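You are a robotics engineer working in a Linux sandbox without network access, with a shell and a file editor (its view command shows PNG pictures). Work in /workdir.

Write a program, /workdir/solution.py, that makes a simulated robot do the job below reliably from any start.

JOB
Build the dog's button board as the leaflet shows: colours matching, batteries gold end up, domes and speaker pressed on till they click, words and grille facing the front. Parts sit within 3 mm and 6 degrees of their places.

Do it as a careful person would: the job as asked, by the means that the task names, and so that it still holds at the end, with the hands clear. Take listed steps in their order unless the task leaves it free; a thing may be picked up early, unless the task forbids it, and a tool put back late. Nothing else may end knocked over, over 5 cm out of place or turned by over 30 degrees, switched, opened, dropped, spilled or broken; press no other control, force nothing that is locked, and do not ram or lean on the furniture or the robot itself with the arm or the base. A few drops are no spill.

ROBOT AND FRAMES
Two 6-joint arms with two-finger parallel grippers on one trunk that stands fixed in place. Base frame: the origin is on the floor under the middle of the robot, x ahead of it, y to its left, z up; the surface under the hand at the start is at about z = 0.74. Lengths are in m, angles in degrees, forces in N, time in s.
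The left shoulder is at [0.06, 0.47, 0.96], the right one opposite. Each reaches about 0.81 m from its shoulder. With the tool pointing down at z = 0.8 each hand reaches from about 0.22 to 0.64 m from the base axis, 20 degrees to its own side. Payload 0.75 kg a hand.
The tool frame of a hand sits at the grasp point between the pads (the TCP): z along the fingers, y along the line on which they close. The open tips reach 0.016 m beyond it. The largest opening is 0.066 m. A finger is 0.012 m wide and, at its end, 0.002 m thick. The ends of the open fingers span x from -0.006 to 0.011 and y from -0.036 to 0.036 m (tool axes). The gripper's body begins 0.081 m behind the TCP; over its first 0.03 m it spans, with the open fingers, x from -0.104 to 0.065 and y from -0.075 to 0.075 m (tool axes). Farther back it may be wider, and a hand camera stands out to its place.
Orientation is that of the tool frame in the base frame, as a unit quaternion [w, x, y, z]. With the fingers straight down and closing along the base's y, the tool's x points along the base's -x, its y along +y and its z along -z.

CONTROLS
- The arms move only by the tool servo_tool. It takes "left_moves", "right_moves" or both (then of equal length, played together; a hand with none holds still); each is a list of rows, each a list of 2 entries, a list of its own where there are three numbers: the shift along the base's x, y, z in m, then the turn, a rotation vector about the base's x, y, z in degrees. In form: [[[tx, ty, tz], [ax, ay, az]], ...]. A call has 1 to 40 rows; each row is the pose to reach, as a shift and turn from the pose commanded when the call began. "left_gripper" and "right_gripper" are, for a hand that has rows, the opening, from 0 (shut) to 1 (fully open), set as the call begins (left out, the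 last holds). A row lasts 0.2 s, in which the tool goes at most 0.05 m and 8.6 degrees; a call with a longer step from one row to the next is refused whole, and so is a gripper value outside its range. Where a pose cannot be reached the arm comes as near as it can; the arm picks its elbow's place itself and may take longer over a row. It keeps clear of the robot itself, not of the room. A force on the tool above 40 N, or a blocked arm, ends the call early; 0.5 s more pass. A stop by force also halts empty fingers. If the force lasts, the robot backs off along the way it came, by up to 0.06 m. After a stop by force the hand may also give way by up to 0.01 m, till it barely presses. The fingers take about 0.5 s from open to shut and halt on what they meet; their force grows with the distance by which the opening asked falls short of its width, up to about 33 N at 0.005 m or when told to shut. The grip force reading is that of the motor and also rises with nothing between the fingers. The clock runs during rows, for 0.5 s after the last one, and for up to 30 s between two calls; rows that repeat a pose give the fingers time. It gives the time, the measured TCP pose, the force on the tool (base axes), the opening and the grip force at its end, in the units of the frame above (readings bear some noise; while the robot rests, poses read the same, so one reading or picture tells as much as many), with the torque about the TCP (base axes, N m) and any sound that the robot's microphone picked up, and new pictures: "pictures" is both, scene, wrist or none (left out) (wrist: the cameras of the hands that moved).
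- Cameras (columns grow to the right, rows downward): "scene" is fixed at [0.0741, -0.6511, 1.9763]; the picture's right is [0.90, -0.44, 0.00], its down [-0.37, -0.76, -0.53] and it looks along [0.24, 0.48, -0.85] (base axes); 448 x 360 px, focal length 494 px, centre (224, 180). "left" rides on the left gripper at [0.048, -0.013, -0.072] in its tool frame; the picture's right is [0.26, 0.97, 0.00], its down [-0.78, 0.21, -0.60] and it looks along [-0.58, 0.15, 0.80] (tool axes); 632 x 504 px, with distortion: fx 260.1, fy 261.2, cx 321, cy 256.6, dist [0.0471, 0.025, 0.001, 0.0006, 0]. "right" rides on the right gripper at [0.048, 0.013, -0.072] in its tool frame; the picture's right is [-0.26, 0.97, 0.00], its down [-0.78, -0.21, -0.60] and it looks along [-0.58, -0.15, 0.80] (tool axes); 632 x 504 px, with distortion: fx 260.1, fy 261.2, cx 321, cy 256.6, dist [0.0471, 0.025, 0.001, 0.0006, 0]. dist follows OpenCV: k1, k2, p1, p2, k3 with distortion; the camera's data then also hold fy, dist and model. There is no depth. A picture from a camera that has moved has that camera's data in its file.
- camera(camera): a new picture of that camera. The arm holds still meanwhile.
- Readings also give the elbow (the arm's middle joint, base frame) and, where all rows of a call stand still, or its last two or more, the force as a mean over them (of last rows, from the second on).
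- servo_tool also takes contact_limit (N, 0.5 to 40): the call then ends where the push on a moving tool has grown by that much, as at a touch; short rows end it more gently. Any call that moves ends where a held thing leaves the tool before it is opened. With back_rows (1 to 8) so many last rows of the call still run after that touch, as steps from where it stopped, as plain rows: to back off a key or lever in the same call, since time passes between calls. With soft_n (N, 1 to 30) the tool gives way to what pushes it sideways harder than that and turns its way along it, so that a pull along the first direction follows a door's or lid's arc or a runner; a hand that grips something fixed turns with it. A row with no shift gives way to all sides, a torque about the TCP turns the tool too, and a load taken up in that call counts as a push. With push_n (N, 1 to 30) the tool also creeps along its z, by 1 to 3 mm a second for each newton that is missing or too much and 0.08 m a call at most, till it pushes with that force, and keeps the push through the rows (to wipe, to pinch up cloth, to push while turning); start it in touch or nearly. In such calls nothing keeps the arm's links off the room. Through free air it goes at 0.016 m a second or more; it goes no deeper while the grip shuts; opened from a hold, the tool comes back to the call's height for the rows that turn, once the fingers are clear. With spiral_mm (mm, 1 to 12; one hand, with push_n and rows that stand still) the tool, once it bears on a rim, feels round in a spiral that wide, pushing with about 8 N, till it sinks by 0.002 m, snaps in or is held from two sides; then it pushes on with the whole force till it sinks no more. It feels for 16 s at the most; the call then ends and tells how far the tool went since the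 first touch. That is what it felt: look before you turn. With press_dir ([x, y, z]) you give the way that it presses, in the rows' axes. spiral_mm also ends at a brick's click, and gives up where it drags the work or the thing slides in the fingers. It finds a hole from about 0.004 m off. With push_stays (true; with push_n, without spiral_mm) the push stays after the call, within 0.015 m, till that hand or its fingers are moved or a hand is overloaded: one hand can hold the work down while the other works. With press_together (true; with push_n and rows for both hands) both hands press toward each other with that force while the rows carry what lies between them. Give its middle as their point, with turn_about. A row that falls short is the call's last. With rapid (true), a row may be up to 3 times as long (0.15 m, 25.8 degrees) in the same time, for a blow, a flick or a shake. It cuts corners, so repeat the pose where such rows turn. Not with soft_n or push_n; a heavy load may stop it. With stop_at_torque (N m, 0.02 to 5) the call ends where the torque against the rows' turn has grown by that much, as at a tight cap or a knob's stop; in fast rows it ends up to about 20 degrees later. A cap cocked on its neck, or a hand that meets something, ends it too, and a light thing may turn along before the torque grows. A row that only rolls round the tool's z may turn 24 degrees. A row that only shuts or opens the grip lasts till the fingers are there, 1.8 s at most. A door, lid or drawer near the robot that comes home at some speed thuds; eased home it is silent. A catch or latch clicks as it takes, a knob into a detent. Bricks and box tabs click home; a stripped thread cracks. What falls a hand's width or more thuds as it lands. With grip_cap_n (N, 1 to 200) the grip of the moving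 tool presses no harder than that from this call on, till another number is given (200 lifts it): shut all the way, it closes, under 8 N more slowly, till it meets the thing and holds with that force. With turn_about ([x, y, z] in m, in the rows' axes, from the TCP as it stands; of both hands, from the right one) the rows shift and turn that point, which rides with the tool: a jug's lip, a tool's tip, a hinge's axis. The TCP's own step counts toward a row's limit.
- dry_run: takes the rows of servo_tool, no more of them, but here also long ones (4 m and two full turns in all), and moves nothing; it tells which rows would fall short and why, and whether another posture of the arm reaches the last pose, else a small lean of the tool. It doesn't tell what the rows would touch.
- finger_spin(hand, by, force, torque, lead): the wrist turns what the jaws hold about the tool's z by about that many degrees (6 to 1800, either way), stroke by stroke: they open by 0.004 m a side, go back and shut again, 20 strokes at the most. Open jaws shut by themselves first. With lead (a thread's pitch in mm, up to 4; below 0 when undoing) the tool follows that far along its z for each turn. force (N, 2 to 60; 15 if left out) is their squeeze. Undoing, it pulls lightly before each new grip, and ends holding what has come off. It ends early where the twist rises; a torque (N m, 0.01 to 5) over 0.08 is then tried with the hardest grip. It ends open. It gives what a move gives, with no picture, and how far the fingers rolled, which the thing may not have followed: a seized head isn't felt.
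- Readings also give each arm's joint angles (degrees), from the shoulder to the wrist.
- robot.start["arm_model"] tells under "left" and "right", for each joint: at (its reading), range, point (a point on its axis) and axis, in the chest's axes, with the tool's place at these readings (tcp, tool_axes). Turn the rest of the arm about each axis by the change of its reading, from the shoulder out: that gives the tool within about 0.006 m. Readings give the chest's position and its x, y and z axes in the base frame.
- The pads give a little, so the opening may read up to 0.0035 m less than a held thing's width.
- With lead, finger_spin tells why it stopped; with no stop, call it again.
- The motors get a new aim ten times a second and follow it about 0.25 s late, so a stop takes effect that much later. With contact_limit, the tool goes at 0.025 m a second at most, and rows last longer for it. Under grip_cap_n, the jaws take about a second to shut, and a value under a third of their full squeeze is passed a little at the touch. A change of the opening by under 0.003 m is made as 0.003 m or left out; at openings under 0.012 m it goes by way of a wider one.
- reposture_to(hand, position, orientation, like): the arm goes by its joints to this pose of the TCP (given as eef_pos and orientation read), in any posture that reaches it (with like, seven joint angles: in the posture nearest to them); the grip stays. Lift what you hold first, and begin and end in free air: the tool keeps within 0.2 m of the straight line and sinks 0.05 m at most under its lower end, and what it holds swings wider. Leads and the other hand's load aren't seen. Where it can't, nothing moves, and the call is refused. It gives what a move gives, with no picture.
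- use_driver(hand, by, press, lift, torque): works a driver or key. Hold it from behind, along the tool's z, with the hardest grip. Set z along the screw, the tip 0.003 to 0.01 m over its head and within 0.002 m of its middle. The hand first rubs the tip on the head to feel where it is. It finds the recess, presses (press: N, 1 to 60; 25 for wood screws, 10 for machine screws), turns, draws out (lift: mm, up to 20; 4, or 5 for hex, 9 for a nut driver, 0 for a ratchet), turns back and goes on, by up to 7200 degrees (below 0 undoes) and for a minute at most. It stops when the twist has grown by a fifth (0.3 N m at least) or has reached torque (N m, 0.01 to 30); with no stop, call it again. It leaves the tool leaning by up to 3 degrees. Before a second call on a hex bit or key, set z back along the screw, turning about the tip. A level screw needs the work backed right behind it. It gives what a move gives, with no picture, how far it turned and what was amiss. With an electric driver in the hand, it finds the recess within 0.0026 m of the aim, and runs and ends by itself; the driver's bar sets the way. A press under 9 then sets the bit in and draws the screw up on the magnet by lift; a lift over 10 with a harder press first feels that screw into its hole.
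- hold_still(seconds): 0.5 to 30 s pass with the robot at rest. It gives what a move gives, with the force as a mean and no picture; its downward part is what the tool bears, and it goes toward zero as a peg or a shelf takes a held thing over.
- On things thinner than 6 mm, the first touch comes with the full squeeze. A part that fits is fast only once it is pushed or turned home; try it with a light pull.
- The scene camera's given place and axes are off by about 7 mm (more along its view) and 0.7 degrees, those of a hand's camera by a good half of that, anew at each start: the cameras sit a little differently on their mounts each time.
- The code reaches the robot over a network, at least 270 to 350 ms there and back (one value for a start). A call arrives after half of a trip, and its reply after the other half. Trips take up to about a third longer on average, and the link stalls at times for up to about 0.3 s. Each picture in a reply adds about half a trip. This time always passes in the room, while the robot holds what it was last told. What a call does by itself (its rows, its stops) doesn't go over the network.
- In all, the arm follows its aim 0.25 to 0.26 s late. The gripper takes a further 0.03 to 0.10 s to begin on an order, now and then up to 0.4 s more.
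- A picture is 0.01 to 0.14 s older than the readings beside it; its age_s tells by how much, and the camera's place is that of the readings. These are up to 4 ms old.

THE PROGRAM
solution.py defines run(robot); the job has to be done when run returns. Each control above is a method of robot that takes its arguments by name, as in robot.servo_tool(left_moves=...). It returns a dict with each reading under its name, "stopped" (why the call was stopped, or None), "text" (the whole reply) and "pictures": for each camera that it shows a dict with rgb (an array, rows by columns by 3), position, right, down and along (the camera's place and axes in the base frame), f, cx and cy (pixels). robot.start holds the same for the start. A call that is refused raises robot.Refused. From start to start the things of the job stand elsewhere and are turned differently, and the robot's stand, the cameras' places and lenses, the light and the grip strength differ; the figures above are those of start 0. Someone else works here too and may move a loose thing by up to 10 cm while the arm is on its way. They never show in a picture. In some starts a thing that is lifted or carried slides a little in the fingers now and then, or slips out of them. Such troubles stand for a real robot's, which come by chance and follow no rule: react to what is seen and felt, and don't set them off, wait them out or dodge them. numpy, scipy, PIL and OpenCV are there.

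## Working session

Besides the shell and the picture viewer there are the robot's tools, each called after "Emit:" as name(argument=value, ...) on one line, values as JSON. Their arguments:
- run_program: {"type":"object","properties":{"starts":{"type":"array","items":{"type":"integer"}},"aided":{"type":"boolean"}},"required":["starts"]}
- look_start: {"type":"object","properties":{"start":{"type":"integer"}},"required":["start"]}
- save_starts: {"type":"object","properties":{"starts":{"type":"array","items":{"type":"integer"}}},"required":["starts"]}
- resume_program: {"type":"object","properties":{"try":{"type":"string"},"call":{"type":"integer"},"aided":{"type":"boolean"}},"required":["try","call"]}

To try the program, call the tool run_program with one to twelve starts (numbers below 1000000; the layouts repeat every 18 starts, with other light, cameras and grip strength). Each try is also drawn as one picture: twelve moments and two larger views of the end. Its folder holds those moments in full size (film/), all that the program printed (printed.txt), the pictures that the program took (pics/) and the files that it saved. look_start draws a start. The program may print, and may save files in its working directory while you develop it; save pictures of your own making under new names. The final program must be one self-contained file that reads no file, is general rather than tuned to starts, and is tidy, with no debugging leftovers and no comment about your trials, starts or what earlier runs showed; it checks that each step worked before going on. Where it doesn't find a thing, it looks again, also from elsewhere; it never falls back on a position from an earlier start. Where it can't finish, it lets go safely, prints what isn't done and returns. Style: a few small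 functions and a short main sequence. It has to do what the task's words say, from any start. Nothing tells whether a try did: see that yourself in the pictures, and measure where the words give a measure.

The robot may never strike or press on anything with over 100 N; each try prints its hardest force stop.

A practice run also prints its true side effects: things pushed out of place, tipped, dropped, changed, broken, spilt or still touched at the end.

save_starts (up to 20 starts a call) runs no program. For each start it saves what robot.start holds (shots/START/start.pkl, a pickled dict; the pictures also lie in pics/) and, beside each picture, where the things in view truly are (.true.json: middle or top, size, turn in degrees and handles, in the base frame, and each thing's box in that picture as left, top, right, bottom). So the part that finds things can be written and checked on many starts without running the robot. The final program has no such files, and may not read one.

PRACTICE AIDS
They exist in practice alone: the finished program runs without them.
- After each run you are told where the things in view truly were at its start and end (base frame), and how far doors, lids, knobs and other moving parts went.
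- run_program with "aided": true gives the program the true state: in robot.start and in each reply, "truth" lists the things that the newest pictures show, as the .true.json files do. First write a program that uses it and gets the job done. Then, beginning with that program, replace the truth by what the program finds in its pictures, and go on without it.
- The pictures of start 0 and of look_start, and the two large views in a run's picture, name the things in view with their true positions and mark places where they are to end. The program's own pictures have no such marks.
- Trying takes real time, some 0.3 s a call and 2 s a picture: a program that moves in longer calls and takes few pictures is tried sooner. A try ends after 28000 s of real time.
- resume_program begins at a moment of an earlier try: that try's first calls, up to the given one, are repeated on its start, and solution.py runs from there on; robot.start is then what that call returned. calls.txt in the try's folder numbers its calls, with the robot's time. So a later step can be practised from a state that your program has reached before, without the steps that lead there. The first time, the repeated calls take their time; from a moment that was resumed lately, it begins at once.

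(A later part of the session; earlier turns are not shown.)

```bash
cd /workdir && cat src/i_*.py
```

```text
# ---------------------------------------------------------------- handling a part

PUSHES = {"base": [9], "battery": [9], "dome": [9, 14, 19, 23, 27], "speaker": [9, 14, 19, 23, 27]}
PRESSES = {"battery": [6, 12], "dome": [8, 14, 20, 25, 30, 34], "speaker": [8, 14, 20, 25, 30, 34]}


def recognise(thing, shots, spread):
    """Fit a part to close pictures. Returns whether it is there."""
    found = max(fit(thing, shots, spread, 10), default=0) > 0.5
    if found and thing.kind == "dome":
        thing.known |= read_word(thing, shots)
    return found


def check_hold(thing, move):
    """Follow a held part with the hand; the fingers close further once it is gone."""
    thing.pose = move.arm.tool() @ inv(move.grip)
    if move.arm.opening < move.width - 6:
        raise Lost(f"the {thing} slipped out")


def pick(bench, thing, move):
    """Close the fingers on a part, and note the grip that they got."""
    arm = move.arm
    bench.go(arm, arm.raised(thing.pose @ move.grip, HOVER), bench.terrain(), hand(OPEN), opening=OPEN)
    before = thing.pose
    if not recognise(thing, [Shot(arm)], thing.freedom * [1, 1, 0, 0, 0, 1]):
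        raise Lost(f"the {thing} is not where it was")
    if norm(gap(before, thing.pose)) > 8:
        raise Trouble(f"the {thing} has moved")
    tool = thing.pose @ move.grip
    arm.move(arm.raised(tool, 30), opening=jaws(move.width))
    if not arm.creep([arm.raised(tool, height) for height in (24, 18, 12, 6, 0)]):
        raise Lost(f"something is in the way at the {thing}")
    arm.rest(4, opening=0)
    if abs(arm.opening + 1.5 - move.width) > 3:
        raise Lost(f"the fingers missed the {thing}")
    held = inv(arm.tool()) @ thing.pose
    held[Y, 3] = inv(move.grip)[Y, 3]
    move.grip = inv(held)


def inspect(thing, move, shot):
    """Measure the grip on a held part, which may have slid or swung between the fingers."""
    check_hold(thing, move)
    tool, expected = move.arm.tool(), thing.pose
    spread = np.array([2, 2, 0.7, 1, 1, thing.kind == "speaker" or not thing.upright])
    share = fit(thing, [shot], spread).sum()
    best, pose = max(share + 0.15, 0.6), thing.pose if share > 0.45 else expected
    for x, z, swing in sorted(product((0, -8, 8, -16, 16), (0, 8, 16), (0, -18, 18)), key=norm):
        if best < 0.8:
            thing.pose = tool @ shift(x, 0, z) @ inv(PAD) @ turn(Y, swing) @ PAD @ inv(move.grip)
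            share = fit(thing, [shot], 4 * (spread > 0), 10).sum()
            best, pose = (share, thing.pose) if share > best else (best, pose)
    thing.pose, move.grip = pose, inv(pose) @ tool
    if thing.kind == "dome":
        thing.known |= read_word(thing, [shot])
        move.grip = inv(thing.pose) @ tool


def rim(thing, move):
    """The tool's pose at which a held part begins to enter its place."""
    return shift(z=ENTRY[thing.kind] * move.final) @ move.tool


def carry(bench, thing, move):
    """Bring a held part over its target and look at both. Returns whether they are as expected."""
    arm, board, aim = move.arm, bench.board, move.tool
    heading = arm.heading(aim[:3, 3])
    # From a little beyond and short of the place, no joint has to turn back through its play.
    short = 6 * np.sign(arm.heading(arm.tool()[:3, 3]) - heading) * turn(Z, heading)[:3, Y]
    load = np.vstack([hand(move.width), apply(inv(move.grip), SOLIDS[thing.kind][::3])])
    bench.go(arm, arm.raised(shift(*short) @ rim(thing, move), 34, -8), bench.terrain(thing), load)
    shot, before = Shot(arm), board.pose
    inspect(thing, move, shot)
    if move.final:
        board.follow([shot.without(thing.solid)])
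        move.target = board.pose @ inv(before) @ move.target
    return norm(gap(aim, move.tool)) < 6


def put(bench, thing, move, grope=False):
    """Lower a held part onto its target and push it home. Returns False if it stays on the rim."""
    arm, top, clicks = move.arm, rim(thing, move), move.arm.clicks
    slope = gap(top, arm.tool())[:3]
    depths = np.arange(6, ENTRY[thing.kind] * move.final + 3, 4)
    arm.creep([shift(*slope * height / slope[Z]) @ top for height in range(26, -3, -4)] + [*shift(z=-depths) @ top])
    check_hold(thing, move)
    if not move.final:
        return True

    def sunk():
        return arm.clicks > clicks or (arm.tool() - move.tool)[Z, 3] < SUNK[thing.kind]

    if not sunk() and grope:
        arm.feel(spiral_mm=5)
    elif not sunk():
        arm.push([6])
    if sunk() and move.target[Z, Z] < 0.999:        # drawn against the slot's front edge, it rights itself
        arm.creep([shift(*-step * move.target[:2, X], -1) @ arm.tool() for step in (3, 5)])
    elif sunk() and arm.clicks == clicks:
        arm.push(PUSHES[thing.kind])
    if arm.clicks > clicks:
        bench.board.clicked.add(str(thing))
    return sunk()


def let_go(arm, opening):
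    """Open the fingers and draw them up clear."""
    arm.settle(arm.q)
    arm.rest(3, opening=opening)
    arm.move(arm.raised(arm.tool(), np.clip(TABLE + 140 - arm.tool()[Z, 3], 1, HOVER)), step=10)


def measure(board, thing, shots):
    """Find from pictures how a part sits in its seat."""
    seated = replace(thing, pose=board.seat(thing), fitted=True)
    if not recognise(seated, shots, (1, 1, 3, 3, 3, 2 * (thing.kind == "speaker"))):
        raise Lost(f"the {thing} is not in its seat")
    thing.pose, thing.known = seated.pose, seated.known


def verify(bench, thing, arm, final=True):
    """Check with pictures where a part is that was just let go."""
    arm.rest(2, opening=OPEN)
    shots = [Shot(arm)]
    if final:
        shots.append(bench.overlook(arm))
        bench.board.follow([shot.without(1.1 * (thing.solid - thing.middle) + thing.middle) for shot in shots])
        measure(bench.board, thing, shots)
    elif not recognise(thing, shots, thing.freedom * [1, 1, 0, 0, 0, 1]):
        raise Lost(f"the {thing} is not where it was put")


def deliver(bench, thing, move, planned):
    """Get a held part to its target, or to another if need be. Returns the move that was made."""
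    for attempt in range(5):
        if norm(gap(planned, move.tool)) > 8:
            move = plan(bench, thing, holding=move)
            planned = move.tool
        if move.cost < np.inf and carry(bench, thing, move) and put(bench, thing, move, grope=attempt > 1):
            return move
    raise Trouble(f"the {thing} would not go in")


def transfer(bench, thing, move):
    """Take a part to the move's target; if it cannot get there, put it back."""
    arm, planned = move.arm, move.tool
    pick(bench, thing, move)
    origin = thing.pose
    try:
        arm.move(arm.raised(arm.tool(), 30), step=12)
        inspect(thing, move, Shot(arm))
        move = deliver(bench, thing, move, planned)
    except Trouble:
        arm.rest(3)
        check_hold(thing, move)
        back = replace(move, target=origin, final=False)
        carry(bench, thing, back)
        put(bench, thing, back)
        thing.pose = origin
        raise
    let_go(arm, jaws(move.width))
    thing.pose = move.target
    verify(bench, thing, arm, move.final)


def press(bench, thing):
    """Press on the top of a part with shut fingertips."""
    azimuth, tilt = np.array(list(product(range(-90, 91, 10), range(0, 51, 5)))).T
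    top = thing.middle + thing.middle - thing.pose[:3, 3]
    tools, terrain = shift(*top) @ downward(azimuth, tilt) @ shift(-2.5, 0, -16), bench.terrain(thing)
    costs = np.array([effort(arm, terrain, tools, 0) for arm in bench.arms])
    a, k = np.unravel_index(costs.argmin(), costs.shape)
    arm, clicks = bench.arms[a], bench.arms[a].clicks
    bench.go(arm, arm.raised(tools[k], 35), bench.terrain(), hand(OPEN), opening=0)
    arm.creep([arm.raised(tools[k], height) for height in (24, 17, 10, 4, -2)])
    arm.push(PRESSES[thing.kind])
    if arm.clicks > clicks:
        bench.board.clicked.add(str(thing))
    arm.move(arm.raised(arm.tool(), HOVER - 12), step=10)
    verify(bench, thing, arm)


def twist(bench, thing, move):
    """Turn a dome on its seat until its word is square to the front."""
    pick(bench, thing, move)
    angle = gap(thing.pose, bench.board.seat(thing))[5]
    angles = np.linspace(0, angle, 4 + int(abs(angle) / 5))[1:]
    move.arm.creep(thing.pose @ turn(Z, angles) @ inv(thing.pose) @ move.arm.tool())
    let_go(move.arm, jaws(move.width))
    verify(bench, thing, move.arm)


def face_speaker(bench, speaker):
    """Look at the speaker's broad faces until its grille is seen."""
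    if abs(speaker.pose[Z, X]) > 0.7:
        speaker.known = read_grille(speaker, bench.circle(speaker.middle, 170))
        return
    arms = sorted(bench.arms, key=lambda arm: norm(arm.shoulder - speaker.middle))
    for arm, side in product(arms, (1, -1)):
        with suppress(Trouble):
            if not speaker.known:
                shot = bench.look(arm, speaker.middle, 150, bearing(side * speaker.pose[:3, X]), 5, 40)
                fit(speaker, [shot], speaker.freedom / 3)
                speaker.known = read_grille(speaker, [shot])


# ---------------------------------------------------------------- the job

def advance(bench, thing, move):
    """Take a part one step nearer to being home."""
    board = bench.board
    fault = board.fault(thing)
    if fault == "out":
        transfer(bench, thing, move)
    elif fault == "high":
        press(bench, thing)
    elif fault == "askew":
        twist(bench, thing, move)
    if not board.fault(thing):
        thing.fitted, thing.pose = True, board.seat(thing)
        board.parts.append(thing)


def recover(bench, thing, move, trouble):
    """After a step that failed, free the hands and forget a part that is gone."""
    print(trouble)
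    for arm in bench.busy:
        with suppress(Trouble):
            if abs(arm.opening - move.width) < 4:
                arm.feel()
            let_go(arm, max(arm.opening, jaws(move.width)))
    if isinstance(trouble, Lost):
        bench.things.remove(thing)


def review(bench, kind):
    """Look at the fitted parts of a kind from both sides, and count those as loose that are not right."""
    board, shots = bench.board, [bench.overlook(arm) for arm in bench.arms]
    board.follow(shots)
    for thing in [part for part in board.parts if part.kind == kind]:
        try:
            measure(board, thing, shots)
            thing.fitted = not board.fault(thing)
        except Lost:
            thing.fitted = False
            bench.things.remove(thing)
        if thing.fitted:
            thing.pose = board.seat(thing)
        else:
            board.parts.remove(thing)


def fit_all(bench, kind):
    """Fit the parts of one kind, the most awkward first."""
    thing, place = None, bench.board.pose[:3, 3]
    for _ in range(4 * COUNTS[kind] + 8):
        if not bench.loose(kind) and not bench.missing(kind):
            review(bench, kind)
        if not bench.loose(kind) and not bench.missing(kind):
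            return
        bench.search(kind, place)
        for other in bench.loose(kind):
            if kind == "speaker" and not other.known:
                face_speaker(bench, other)
        moves = {other: plan(bench, other) for other in bench.loose(kind)}
        possible = [other for other, move in moves.items()
                    if move.cost < np.inf or bench.board.fault(other) in ("high", None)]
        if not possible:
            break
        thing = thing if thing in possible else max(possible, key=lambda other: moves[other].cost)
        move, tool = moves[thing], thing.pose @ moves[thing].grip
        try:
            advance(bench, thing, move)
        except Trouble as trouble:
            recover(bench, thing, move, trouble)
            bench.failed.append((move.arm, tool))
            place = np.r_[thing.middle[:2], TABLE]
    raise Trouble(f"not every {kind} could be fitted")


def run(robot):
    bench = Bench(robot)
    try:
        bench.survey()
        for kind in ("base", "battery", "dome", "speaker", "dome"):
            fit_all(bench, kind)
    except Trouble as trouble:
        print("Not done:", trouble)
    for arm in list(bench.busy):
        with suppress(Trouble):
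            bench.park(arm)
```

```bash
cd /workdir && cat src/c_*.py src/d_*.py src/f_*.py
```

```text
# ---------------------------------------------------------------- pictures

HUES = {"red": (357, 13), "orange": (22, 11), "yellow": (51, 13), "green": (135, 35),
        "blue": (214, 19), "purple": (272, 27), "gold": (37, 14)}       # middle, half width
COLOURS = list(HUES)[:6]
NEAR = 110.0        # closer than this, a part's rounded edges are wider than a pixel


def fingers(opening):
    """Points of the two fingers in the tool frame."""
    sections = [(16, -3, 8, 3), (8, -6, 11, 5), (0, -9, 13, 8), (-10, -13, 16, 13),
                (-20, -18, 19, 18), (-32, -24, 22, 24), (-45, -30, 25, 28), (-60, -30, 25, 42)]
    finger = np.vstack([block((back, front), (opening / 2, opening / 2 + thick), (z, z), 14)
                        for z, back, front, thick in sections])
    return finger, finger * [1, -1, 1]


def tint(rgb, colour):
    """How strongly pixels show a colour."""
    if colour == "white":
        return rgb.min(-1)
    hue, saturation, value = np.moveaxis(cv2.cvtColor(rgb, cv2.COLOR_RGB2HSV), -1, 0)
    middle, width = HUES[colour]
    return saturation * value * np.clip((width + 2 - abs(wrap(hue - middle))) / 4, 0, 1)


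class Shot:
    """A picture from a hand camera, scaled so that the grey of the room reads 1."""

    def __init__(self, arm):
        arm.rest(4, pictures="wrist")
        picture = arm.reply["pictures"][arm.side]
        read = shift(*1000 * np.array(picture["position"]))
        read[:3, :3] = np.array([picture["right"], picture["down"], picture["along"]]).T
        self.arm, self.q, self.mount = arm, arm.q, inv(arm.forward(arm.q)) @ read
        arm.mounts.append(gap(np.eye(4), self.mount))
        self.focal = np.array([picture["f"], picture["fy"]])
        self.centre = np.array([picture["cx"], picture["cy"]])
        self.distortion = np.array(picture["dist"], float)
        self.rgb = picture["rgb"].astype(np.float32)
        self.pose, self.patches = self.placed(arm.errors), {}
        self.clear = np.zeros(self.rgb.shape[:2], np.uint8)
        self.clear[4:-4, 4:-4] = 1
        for finger in fingers(arm.opening + 2):
            self.blank(self.clear, apply(arm.tool(), finger))
        pixels = self.rgb[self.clear > 0][::7]
        grey = pixels[np.ptp(pixels, axis=1) < 0.2 * pixels.max(1)]
        self.rgb /= np.median(grey, axis=0)

    def placed(self, errors):
        """The camera's true pose, given the arm's errors."""
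        return self.arm.tool(self.q, errors) @ moved(self.mount, errors[6:12])

    def project(self, points, pose=None):
        pose = self.pose if pose is None else pose
        local = (points - pose[:3, 3]) @ pose[:3, :3]
        xy = local[..., :2] / np.maximum(local[..., 2:], 1.0)
        k1, k2, p1, p2, _ = self.distortion
        r2 = np.minimum((xy ** 2).sum(-1, keepdims=True), 4.0)
        near = np.clip(xy, -2, 2)
        return self.centre + self.focal * (
            xy * (1 + k1 * r2 + k2 * r2 ** 2) + 2 * near * (near @ [[p2], [p1]]) + r2 * [p2, p1])

    def rays(self, pixels):
        matrix = np.diag([*self.focal, 1.0])
        matrix[:2, 2] = self.centre
        xy = cv2.undistortPoints(np.reshape(pixels, (-1, 1, 2)).astype(float), matrix, self.distortion)
        return np.c_[xy[:, 0], np.ones(len(xy))] @ self.pose[:3, :3].T

    def ground(self, pixels, z):
        """Where the pixels' rays meet the level z."""
        rays, eye = self.rays(pixels), self.pose[:3, 3]
        return eye + rays * (z - eye[2]) / np.minimum(rays[:, 2:], -1e-3)

    def sample(self, pixels, image=None):
        pixels = pixels.astype(np.float32)
        return cv2.remap(self.rgb if image is None else image, pixels[..., 0], pixels[..., 1],
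                         cv2.INTER_LINEAR)

    def blank(self, mask, points):
        """Clear the silhouette of a convex body in a mask."""
        ahead = points[(points - self.pose[:3, 3]) @ self.pose[:3, 2] > 5]
        if len(ahead):
            cv2.fillConvexPoly(mask, cv2.convexHull(self.project(ahead).astype(np.int32)), 0)

    def without(self, points):
        """The same picture with a convex body left out."""
        shot = copy(self)
        shot.clear = self.clear.copy()
        self.blank(shot.clear, points)
        return shot

    def sees(self, points):
        return self.sample(self.project(points)[None], self.clear)[0] > 0

    def blobs(self, colour, z):
        """Middle, width, length and bearing, on the level z, of each patch of a colour or hole in it."""
        if colour not in self.patches:
            least = 1.35 if colour == "white" else 0.3 * self.rgb.max(-1) + 0.06
            mask = self.clear * (tint(self.rgb, colour) > least)
            self.patches[colour] = cv2.findContours(mask, cv2.RETR_LIST, cv2.CHAIN_APPROX_SIMPLE)[0]
        for contour in self.patches[colour]:
            if cv2.contourArea(contour) > 20:
                middle, (a, b), angle = cv2.minAreaRect(self.ground(contour, z)[:, :2].astype(np.float32))
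                yield np.array([*middle, z]), min(a, b), max(a, b), angle + 90 * (b > a)

    def outline(self, points):
        """Points spaced round the silhouette of a convex body, and their outward normals."""
        pixels = self.project(points)
        hull = cv2.convexHull(pixels.astype(np.float32), returnPoints=False)[:, 0]
        hull = np.r_[hull, hull[0]]
        length = np.r_[0, np.cumsum(norm(np.diff(pixels[hull], axis=0), axis=1))]
        along = np.linspace(0, length[-1], 56, endpoint=False)
        here, ahead = (np.column_stack([np.interp(along + d, length, c) for c in points[hull].T])
                       for d in (0.1, 0.6))
        tangents = self.project(ahead) - self.project(here)
        return here, tangents[:, ::-1] * [1, -1] / (norm(tangents, axis=1, keepdims=True) + 1e-9)

    def edges(self, points, normals, colour, reach):
        """Look along the normals for where a colour ends, in longer steps at points close by.

        Returns the points, their normals in steps per pixel, the edges' pixels, and which were found.
        """
        steps = np.arange(-reach - 2, reach + 2.1, 0.5)
        zoom = np.maximum(NEAR / norm(points - self.pose[:3, 3], axis=1, keepdims=True), 1)
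        pixels, normals = self.project(points), normals * zoom
        lines = pixels[:, None] + steps[:, None] * normals[:, None]
        sideways = normals[:, None, ::-1] * [1, -1]
        level = tint(sum(self.sample(lines + k * sideways) for k in (-1, 0, 1)) / 3, colour)
        drop = level[:, 2:-6] - level[:, 6:-2]
        ends = level[:, 8:] < 0.5 * level[:, :-8]
        if colour == "white":       # its faces may be lighter or darker than what is next to them
            drop, ends = abs(drop), np.maximum(level[:, 8:], level[:, :-8]) > 0.7
        best = np.clip((drop * ends).argmax(1), 1, drop.shape[1] - 2)
        before, peak, after = (drop[np.arange(len(best)), best + k] for k in (-1, 0, 1))
        offset = steps[4 + best] + 0.25 * (after - before) / np.maximum(2 * peak - before - after, 1e-6)
        found = (peak > 0.05) & (peak >= before) & (peak >= after) & ends[np.arange(len(best)), best]
        return points, normals / zoom ** 2, pixels + offset[:, None] * normals, found


# ---------------------------------------------------------------- the board

TABLE, BOARD_TOP, SOCKET_FLOOR = 740.0, 758.0, 751.0
SOCKETS = np.array([[x, y, SOCKET_FLOOR - TABLE] for x in (18.0, -60.0) for y in (78.0, 0.0, -78.0)])
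DISC = rings((22.1, 0))
BOARD = block((-105, 105), (-125, 125), (0, BOARD_TOP - TABLE), 125)
LEAFLET = apply(turn(Y, 32), block((0, 0), (-200, 200), (0, 290), 20))


def discs(shot):
    """Colour and middle of each patch that is sized like a socket's disc and has a dark rim."""
    found = []
    for colour in COLOURS:
        for middle, narrow, wide, _ in shot.blobs(colour, SOCKET_FLOOR):
            rim = shot.sample(shot.project(middle + rings((33, 7)))[None])[0]
            if 32 < narrow and wide < 54 and np.mean(rim.max(1) < 0.75) > 0.8:
                found.append((colour, middle))
    return found


def spot_board(shot):
    """The board's pose and its sockets' colours, if the picture shows all six."""
    found = discs(shot)
    middles = np.array([middle for _, middle in found])
    for right, left in product(middles, repeat=2):
        yaw = wrap(bearing(left - right) - 90)
        if abs(norm(left - right) - 156) > 20 or abs(yaw) > 45:
            continue
        board = shift(*(left + right) / 2) @ turn(Z, yaw) @ shift(*-SOCKETS[1])
        distance = norm(apply(board, SOCKETS)[:, None] - middles, axis=2)
        colours = [found[k][0] for k in distance.argmin(1)]
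        if distance.min(1).max() < 16 and len(set(colours)) == 6:
            return board, dict(zip(colours, SOCKETS))
    return None


def disc_pixel(shot, colour, middle):
    """The exact pixel of a disc's middle, or None if too little of its edge shows."""
    for reach in (5, 2):
        points, normals, pixels, found = shot.edges(*shot.outline(middle + DISC), colour, reach)
        sight = shot.pose[:3, 3] - points
        at_rim = points + sight * (BOARD_TOP - SOCKET_FLOOR) / sight[:, 2:] - middle
        found &= (norm(at_rim[:, :2], axis=1) < 26.5) & shot.sees(points)
        if found.sum() < 34:
            return None
        middle = middle + solve(
            lambda v: ((shot.project(points + v) - pixels) * normals).sum(1)[found] / 0.4, [5, 5, 0])
    return shot.project(middle)


# ---------------------------------------------------------------- room to move

CELL = 2.0
GRID = np.stack(np.meshgrid(np.arange(100, 940, CELL), np.arange(-660, 760, CELL), indexing="ij"), -1)
MARGINS = (0, 2, 5, 9, 14)
PALM = np.vstack([block((-35, 20), (-75, 75), (-73, -97), 15), block((38, 65), (-26, 26), (-70, -95), 14),
                  block((-104, -60), (-22, 22), (-88, -135), 15), block((-38, 38), (-38, 38), (-100, -230), 26)])


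def hand(opening):
    return np.vstack([*fingers(opening), PALM])


def raise_to(heights, points):
    """Enter a convex body into a height map."""
    hull = cv2.convexHull(np.round((points[:, 1::-1] - GRID[0, 0, ::-1]) / CELL).astype(np.int32))
    inside = cv2.fillConvexPoly(np.zeros(heights.shape, np.uint8), hull, 1) > 0
    heights[inside] = np.maximum(heights[inside], points[:, 2].max())


def fixtures(leaflet):
    """Heights of the table, the robot's stand and the leaflet that leans behind the board."""
    local = (GRID - leaflet[:2, 3]) @ leaflet[:2, :2]
    heights = TABLE + np.clip(1.6 * (local[..., 0] + 5), 0, 330) * (abs(local[..., 1]) < 212)
    heights[GRID[..., 0] < 178] = 836
    heights[np.hypot(GRID[..., 0] - 60, abs(GRID[..., 1]) - 470) < 110] = 1000
    return heights


def average(shots, images, points):
    """For each point, the mean of the images at its pixels; NaN where no picture shows it."""
    total = np.zeros((len(points), 2))
    rows = np.resize(points, (len(points) // 1000 + 1, 1000, 3))
    for shot, image in zip(shots, images):
        image = np.dstack([image * shot.clear, shot.clear]).astype(np.float32)
        total += shot.sample(shot.project(rows), image).reshape(-1, 2)[:len(points)]
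    return total[:, 0] / np.where(total[:, 1] > 0.5, total[:, 1], np.nan)


def find_leaflet(shots, board):
    """The pose of the leaflet's foot, from its white edge behind the board."""
    xs, ys = np.arange(104, 220), np.arange(-300, 301, 4)
    points = apply(board, np.array(list(product(xs, ys, [0]))))
    light = average(shots, [tint(shot.rgb, "white") for shot in shots], points).reshape(len(xs), -1)
    edge = light[4:] > 1.15 * light[:-4]
    fronts = xs[2 + (edge & (light[4:] > 1.1)).argmax(0)]
    left, right = (np.median(fronts[abs(ys - y) < 70]) for y in (100, -100))
    foot = np.interp(ys, (-300, 300), (2 * right - left, 2 * left - right))
    along = (edge & (abs(xs[2:-2, None] - foot) < 6)).any(0)
    cover = np.convolve(along, np.ones(103), "same")
    if cover.max() < 60:
        raise Trouble("the leaflet was not found")
    middle = np.median(ys[cover == cover.max()])
    return board @ shift((left + right) / 2, middle) @ turn(Z, np.degrees((right - left) / 200))


def find_clutter(shots, board, leaflet, things):
    """Where the table is bare, and the heights of what stands on it besides the parts."""
    greys, colours = [], []
    for shot in shots:
        light, coloured = shot.rgb.max(-1), np.ptp(shot.rgb, axis=-1) > 0.27 * shot.rgb.max(-1)
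        odd, coloured = np.uint8(coloured | (light < 0.6) | (light > 1.35)), np.uint8(coloured)
        for thing, mask in product(things, (odd, coloured)):
            shot.blank(mask, 1.15 * (thing.solid - thing.middle) + thing.middle)
        shot.blank(coloured, apply(board, BOARD))
        greys.append(1 - odd)
        colours.append(coloured)
    cells, heights = np.dstack([GRID, np.full(GRID.shape[:2], TABLE)]), fixtures(leaflet)
    raise_to(heights, apply(board, BOARD))
    grey = average(shots, greys, cells.reshape(-1, 3)).reshape(heights.shape)
    bare = cv2.medianBlur(np.uint8(grey > 0.4), 5) > 0
    across, along = np.moveaxis(apply(inv(board), cells)[..., :2], -1, 0)
    edge = next(x for x in range(-150, -400, -2) if bare[(abs(across - x) < 2) & (abs(along) < 300)].mean() < 0.2)
    solid = ~bare & (across > edge + 4) & (heights == TABLE)
    clutter = TABLE + solid * np.where(np.isnan(grey), 120, 7)
    for height in range(12, 130, 12):
        solid[solid] = average(shots, colours, cells[solid] + [0, 0, height]) > 0.7
        body = cv2.morphologyEx(np.uint8(solid), cv2.MORPH_OPEN, None)
        clutter = np.maximum(clutter, cv2.dilate(body, None, iterations=height // 30) * (TABLE + height + 12))
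    patches = cv2.connectedComponents(np.uint8(bare & (across > edge) & (heights == TABLE)), connectivity=4)[1]
    beside = patches[(np.hypot(across, along) < 250) & (patches > 0)]
    return np.isin(patches, beside), clutter


class Terrain:
    """A height map that tells how much room the hand has."""

    def __init__(self, heights):
        self.heights = heights
        sizes = [1 + 2 * round(margin / CELL) for margin in MARGINS]
        self.levels = [cv2.dilate(np.float32(heights), cv2.getStructuringElement(cv2.MORPH_ELLIPSE, (s, s))).ravel()
                       for s in sizes]

    def room(self, poses, points, headroom=np.inf):
        """The widest margin that points of the tool keep at each pose; -1 where they touch."""
        world = apply(poses.astype(np.float32), points.astype(np.float32))
        i, j = (np.clip(((world[..., k] - GRID[0, 0, k]) / CELL + 0.5).astype(int), 0, GRID.shape[k] - 1)
                for k in (X, Y))
        cells, room = i * GRID.shape[1] + j, np.full(poses.shape[:-2], -1.0)
        for margin, level in zip(MARGINS, self.levels):
            room[(world[..., 2] > level[cells] + np.minimum(margin, headroom)).all(-1)] = margin
        return room


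def route(arm, terrain, end, points):
    """The lowest clear way to a pose: up, across and down."""
    start = arm.tool()
    halfway = arm.path(start, end, 10)
    halfway = halfway[len(halfway) // 2]
    for margin in (14, 5):
        for height, back in sorted(product((0, 15, 30, 50, 75, 105, 140, 190), (0, 70, 150)), key=sum):
            level = min(start[2, 3], end[2, 3]) + height
            stops = [arm.raised(pose, max(level - pose[2, 3], 0), b)
                     for pose, b in ((start, 0), (halfway, back), (end, 0))]
            way = np.concatenate([arm.path(*stops[:2], 12), arm.path(*stops[1:], 12)])
            q = arm.joints(way)
            if abs(np.diff(q, axis=0)).max() < 30 and terrain.room(way, points).min() >= margin:
                return stops + [end]
    raise Trouble("there is no clear way to a place")


def lookout(arm, terrain, target, distance, azimuth, tilt, ray):
    """A clear pose, near the one asked for, whose camera has the target at `ray` degrees from the fingers."""
    options = np.array(list(product((1, 1.2, 1.45), range(-60, 61, 15), range(-10, 41, 5), (0, 15, 28))))
    scale, more_swing, more_tilt, more_ray = options.T
    sight = turn(Y, -np.minimum(ray + more_ray, 40))[:, :3, 2] * (distance * scale)[:, None]
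    poses = (shift(*target) @ downward(azimuth + more_swing, tilt + more_tilt)
             @ shift(*(np.array([-48, 0, 72]) - sight).T))
    cost = 60 * (scale - 1) + abs(more_swing) / 2 + abs(more_tilt) + more_ray / 2
    reachable = ~np.isnan(arm.joints(poses, SPARE)[:, 0])
    poses, cost = poses[reachable], cost[reachable]
    clear = terrain.room(poses, hand(OPEN)) >= 14
    if not clear.any():
        raise Trouble("there is no place to look from")
    return poses[clear][cost[clear].argmin()]
```

```bash
cd /workdir && cat src/e_*.py; ls runs
```

```text
# ---------------------------------------------------------------- the parts

# Each part has its origin in the middle of its foot, z up its axis and x towards its back.
SOLIDS = {"base": rings((27, 0), (27, 16), (22.3, 21)),
          "battery": rings((7.75, 0), (7.75, 27)),
          "dome": rings((27, 0), (27, 18), (23, 22)),
          "speaker": block((-14, 14), (-45, 45), (0, 46), 14)}
BASE_BODY, COLLAR = rings((26.85, 0.5), (26.85, 15.5)), rings((22.3, 16), (22.3, 20.5))
GOLD_CAP, NUB = rings((7.6, 18), (7.6, 26)), rings((3.0, 27))
RADIUS = {"base": 25, "battery": 8, "dome": 25, "speaker": 17}
UPRIGHT, LYING, ON_END = np.eye(4), turn(Y, -90), turn(X, 90)
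SPEAKER_TOPS = [(UPRIGHT, 46, (28, 90)), (LYING, 28, (46, 90)), (ON_END, 90, (28, 46))]
WORDS = dict(zip(COLOURS, ("WALK", "TREAT", "PLAY", "YARD", "WATER", "BED")))


@dataclass(eq=False)
class Thing:
    kind: str
    colour: str
    pose: np.ndarray
    known: bool = False         # its word or grille has been seen
    fitted: bool = False        # it is home in its place on the board

    def __str__(self):
        return f"{self.colour} {self.kind}"

    @property
    def solid(self):
        return apply(self.pose, SOLIDS[self.kind])

    @property
    def middle(self):
        return apply(self.pose, SOLIDS[self.kind][:, 2].max() * np.array([0, 0, 0.5]))[0]

    @property
    def upright(self):
        return self.pose[2, 2] > 0.9

    @property
    def perched(self):
        return self.solid[:, 2].min() > SOCKET_FLOOR - 2

    @property
    def freedom(self):
        """How far a guess at its pose may be off; a battery may stand on the tray."""
        standing = self.kind != "speaker" and self.upright
        height, lean = (5, 6) if self.perched else (3 * (standing and self.kind == "battery"), 0)
        return np.array([6, 6, height, lean, lean, 10 * (not standing)])

    def overlaps(self, other):
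        near = norm((self.middle - other.middle)[:2]) < sum(RADIUS[t.kind] for t in (self, other)) - 1
        return near and (self.kind == other.kind or not (self.perched and other.fitted))

    def traces(self, shot, pose):
        """The edges that it should show at a pose: points, normals, and the colour that ends there."""
        eye = apply(inv(pose), shot.pose[:3, 3])[0]
        if self.kind == "dome":
            points, normals = shot.outline(apply(pose, SOLIDS["dome"]))
            own = apply(inv(pose), points)[:, 2] > (2 if self.fitted else -1)
            yield points[own], normals[own], self.colour
        elif self.kind == "base":
            body = np.maximum(BASE_BODY, [-99, -99, BOARD_TOP - SOCKET_FLOOR]) if self.fitted else BASE_BODY
            (outer, out), (inner, into) = shot.outline(apply(pose, body)), shot.outline(apply(pose, COLLAR))
            between = shot.project(outer)[:, None] - shot.project(inner)
            beyond, within = (between * into).sum(2).max(1) > 2.5, (between * out[:, None]).sum(2).min(0) > 2.5
            yield outer[beyond], out[beyond], self.colour
            yield inner[within], -into[within], self.colour
        elif self.kind == "battery":
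            points, normals = shot.outline(apply(pose, GOLD_CAP))
            own = apply(inv(pose), points)
            shown = (own[:, 2] > 19) | (own[:, :2] @ eye[:2] > -norm(eye))
            yield points[shown], normals[shown], "gold"
            from_above = eye[2] > 0.5 * norm(eye)
            if from_above:
                points, normals = shot.outline(apply(pose, NUB))
                yield points[::2], -normals[::2], "gold"
            if not self.fitted and (self.perched or not from_above):
                points, normals = shot.outline(apply(pose, SOLIDS["battery"]))
                bare = apply(inv(pose), points)[:, 2] < 16
                yield points[bare], normals[bare], "white"
        else:
            box = SOLIDS["speaker"]
            for axis in (X, Y, Z):
                side = np.clip(eye[axis], box[:, axis].min(), box[:, axis].max())
                if abs(eye[axis] - side) > 0.2 * norm(eye):
                    points, normals = shot.outline(apply(pose, box[box[:, axis] == side]))
                    high = points[:, 2] > apply(pose, box)[:, 2].min() + 12 * (self.fitted or not self.perched)
                    yield points[high], normals[high], "white"


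def fit(thing, shots, spread, reach=6):
    """Move a thing's pose onto the edges in the pictures. Returns the share of them met in each."""
    start, shares = thing.pose, []
    for reach in (reach, 3, 2):
        seen, pose = [], thing.pose
        for shot in shots:
            parts = [shot.edges(*trace, reach) for trace in thing.traces(shot, pose) if len(trace[0])]
            if not parts:
                continue
            points, normals, pixels, found = map(np.concatenate, zip(*parts))
            visible = shot.sees(points)
            if visible.sum() > min(len(points) / 2, 40):
                keep = found & visible
                seen.append((shot, apply(inv(pose), points[keep]), normals[keep], pixels[keep], visible.sum()))
        if sum(len(entry[1]) for entry in seen) < max(12, 0.3 * sum(entry[-1] for entry in seen)):
            return np.zeros(len(seen))

        def misses(pose):
            return [((shot.project(apply(pose, points)) - pixels) * normals).sum(1)
                    for shot, points, normals, pixels, _ in seen]

        thing.pose = moved(start, solve(lambda v: np.concatenate(misses(moved(start, v))) / (reach / 3), spread))
        shares = [(abs(miss) < 1.2).sum() / entry[-1] for miss, entry in zip(misses(thing.pose), seen)]
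    return np.array(shares)


def nearest(shots, thing):
    """The closest pictures that have a thing's place in view."""
    showing = [shot for shot in shots if shot.sees(thing.middle[None])[0]]
    return sorted(showing, key=lambda shot: norm(shot.pose[:3, 3] - thing.middle))[:9]


def colours_at(shots, points):
    """The colours of a set of points in each picture that shows them all."""
    return [shot.sample(shot.project(points)[None])[0] for shot in shots if shot.sees(points).all()]


def lying_battery(shots, cap):
    """Guesses at a battery that lies with its gold end here, the brightest body first."""
    guesses = [shift(*cap) @ turn(Z, yaw) @ LYING @ shift(z=-22) for yaw in range(0, 360, 20)]
    body = block((7, 7), (-3, 3), (3, 15), 3)
    whiteness = [np.sum([np.percentile(seen.min(1), 20) for seen in colours_at(shots, apply(pose, body))])
                 for pose in guesses]
    return [Thing("battery", "gold", guesses[k]) for k in np.argsort(whiteness)[:-4:-1]]


def resting(kind, way, x, y, yaw=0.0):
    """The pose of a part that rests on the table in this way, with its middle over x, y."""
    points = apply(way, SOLIDS[kind])
    return shift(x, y, TABLE) @ turn(Z, yaw) @ shift(*-points[:, :2].mean(0), -points[:, 2].min()) @ way


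def guesses(shots, floor):
    """Parts resting at the level of floor that the patches of colour in the pictures might be."""
    for shot, colour in product(shots, COLOURS):
        for middle, narrow, wide, _ in shot.blobs(colour, floor + 11):
            if 36 < narrow < 66 and 46 < wide < 85:
                yield from (Thing(kind, colour, shift(*middle[:2], floor)) for kind in ("dome", "base"))
    for shot, (way, height, size) in product(shots, SPEAKER_TOPS):
        for middle, *sides, yaw in shot.blobs("white", floor + height):
            if (abs(np.subtract(sides, size) - 6) < 10).all():
                yield Thing("speaker", "white", shift(z=floor - TABLE) @ resting("speaker", way, *middle[:2], yaw + 90))
    for shot in shots:
        for middle, narrow, wide, _ in shot.blobs("gold", floor + 25):
            if 5 < narrow < 20 and wide < 26:
                yield Thing("battery", "gold", shift(*middle[:2], floor))
    for shot in shots:
        for middle, narrow, wide, _ in shot.blobs("gold", floor + 9):
            if 5 < narrow < 18 and 11 < wide < 24:
                yield from lying_battery(shots, middle - [0, 0, 1.3])


def top_matches(thing, shots):
    """Whether the top is as it should be: a dome's has its colour, a base's has not."""
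    tops = colours_at(shots, apply(thing.pose, rings((17, 21))))
    coloured = [np.mean(tint(top[None], thing.colour) > 0.25 * top.max(1)) > 0.6 for top in tops]
    return thing.kind not in ("base", "dome") or (3 * sum(coloured) > len(tops)) == (thing.kind == "dome")


def wanted(thing, things):
    """Whether a thing could be one of the kit's parts that are not yet among the things."""
    alike = sum(str(other) == str(thing) for other in things)
    return alike < (6 if thing.kind == "battery" else 1) and not any(map(thing.overlaps, things))


def detect(shots, candidates, known):
    """The known things, and those of the candidates that at least two pictures agree on."""
    found, sure = [], list(known)
    for thing in candidates:
        if wanted(thing, known) and not any(map(thing.overlaps, sure)):
            near = nearest(shots, thing)
            shares = fit(thing, near, thing.freedom)
            if (shares > 0.55).sum() >= max(2, len(shares) / 2) and top_matches(thing, near):
                found.append((shares.sum() / (len(shares) + 1), thing))
                sure += [thing] * bool(found[-1][0] > 0.62)
    things = list(known)
    for _, thing in sorted(found, key=lambda entry: -entry[0]):
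        things += [thing] * wanted(thing, things)
    return things


def lettering(word):
    """A rough picture of a word, cut to its letters."""
    ink = cv2.putText(np.zeros((100, 400), np.uint8), word, (20, 75), cv2.FONT_HERSHEY_SIMPLEX, 2, 255, 9)
    x, y, width, height = cv2.boundingRect(ink)
    return ink[y:y + height, x:x + width].astype(np.float32)


def read_word(dome, shots):
    """Turn a dome's pose to suit the word on its top. Returns whether that could be read."""
    face = block((22, -22), (22, -22), (22, 22), 0.4)
    inside, inks = norm(face[:, :2], axis=1) < 21.5, []
    for shot in shots:
        eye = apply(inv(dome.pose), shot.pose[:3, 3])[0] - [0, 0, 22]
        if eye[2] > 0.35 * norm(eye) and shot.sees(apply(dome.pose, rings((19, 22)))).all():
            rgb = shot.sample(shot.project(apply(dome.pose, face))[None])[0]
            inks.append(norm(rgb - np.median(rgb[inside], axis=0), axis=1) * inside * eye[2] / (eye @ eye))
    if not inks:
        return False
    ink = np.sum(inks, axis=0).reshape(111, 111).astype(np.float32)
    ink = np.clip(3 * ink / np.percentile(ink, 97) - 1, 0, 1)

    def turned(angle):
        return cv2.warpAffine(ink, cv2.getRotationMatrix2D((55, 55), -float(angle), 1), ink.shape)

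    angle = max(np.arange(-90, 90, 0.5), key=lambda a: (np.diff(turned(a).sum(1)) ** 2).sum())
    level = turned(angle)
    rows = level.sum(1) > 0.25 * level.sum(1).max()
    word = level[rows][:, slice(*np.flatnonzero(level[rows].sum(0) > 2)[[0, -1]])]
    pattern = cv2.resize(lettering(WORDS[dome.colour]), word.shape[::-1], interpolation=cv2.INTER_AREA)
    ahead, reverse = (np.corrcoef(cv2.GaussianBlur(w, (0, 0), 1.5).ravel(), pattern.ravel())[0, 1]
                      for w in (word, word[::-1, ::-1].copy()))
    if max(ahead, reverse) < 0.3:
        return False
    dome.pose = dome.pose @ turn(Z, angle + 180 * (reverse > ahead))
    return True


def read_grille(speaker, shots):
    """Turn the speaker's pose to suit the grille, high on its front. Returns whether that was seen."""
    flips = shift(z=23) @ np.array([UPRIGHT, turn(X, 180), turn(Y, 180), turn(Z, 180)]) @ shift(z=-23)
    face = block((-14, -14), (-32, 32), (6, 40), 0.5)
    for shot, pose in product(shots, speaker.pose @ flips):
        eye = apply(inv(pose), shot.pose[:3, 3])[0] - [-14, 0, 23]
        if -eye[0] > 0.3 * norm(eye) and shot.sees(apply(pose, face)).mean() > 0.9:
            light = shot.sample(shot.project(apply(pose, face))[None])[0].mean(1).reshape(129, 69)
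            ripple = abs(light / cv2.blur(light, (1, 19)) - 1)
            low, middle, high = (np.median(ripple[:, k:k + 14].mean(1)) for k in (0, 27, 54))
            if min(middle, high) > max(0.03, 2 * low):
                speaker.pose = pose
                return True
    return False


def landmarks(shot, board, things, window):
    """Numbers and pixels of the sockets' discs, then of the things, that a picture shows well."""
    for colour, middle in discs(shot):
        if norm(middle - apply(board.pose, board.sockets[colour])[0]) < window:
            pixel = disc_pixel(shot, colour, middle)
            if pixel is not None:
                yield list(board.sockets).index(colour), pixel
    for number, thing in enumerate(things, len(SOCKETS)):
        thing = replace(thing)
        if shot.sees(thing.solid).all() and fit(thing, [shot], (6, 6, 0, 0, 0, 0)).sum() > 0.85:
            yield number, shot.project(thing.middle)


def calibrate(arms, shots, board, things, window):
    """Find the arms' errors and the board's pose that make all the pictures agree."""
    seen = [(shot, list(landmarks(shot, board, things, window))) for shot in shots]
    seen = [(shot, *map(np.array, zip(*marks))) for shot, marks in seen if marks]
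    middles = np.reshape([thing.middle for thing in things], (-1, 3))

    def misses(v):
        errors = dict(zip(arms, (v[6:24], v[24:42])))
        points = np.vstack([apply(moved(board.pose, v[:6]), SOCKETS),
                            middles + v[42:].reshape(-1, 3)])
        return np.concatenate([shot.project(points[numbers], shot.placed(errors[shot.arm])) - pixels
                               for shot, numbers, pixels in seen]).ravel() * 12 / window

    arm_spread = [0.7, 0.5, 0.4, 2.5, 2, 3] + [4, 4, 4, 0.3, 0.3, 0.3] + [2, 2, 2, 0.3, 0.3, 0]
    v = solve(misses, [20, 20, 0.3, 0, 0, 5] + 2 * arm_spread + len(things) * [10, 10, 0])
    board.pose, arms[0].errors, arms[1].errors = moved(board.pose, v[:6]), v[6:24], v[24:42]
    for shot in shots:
        shot.pose = shot.placed(shot.arm.errors)


002_start0
003_start0
003_start11
003_start13
003_start3
004_start0
005_start0
006_start0
007_start0
008_start0
008_start7
009_start0
009_start1
009_start10
009_start17
009_start9
010_start0
010_start10
010_start12
010_start13
010_start2
010_start4
010_start7
011_start7
012_start1
012_start7
013_start1
014_start1
015_start1
016_start1
017_start1
017_start7
018_start0
018_start10
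018_start2
018_start7
019_start1
020_start0
020_start2
021_start0
021_start2
```

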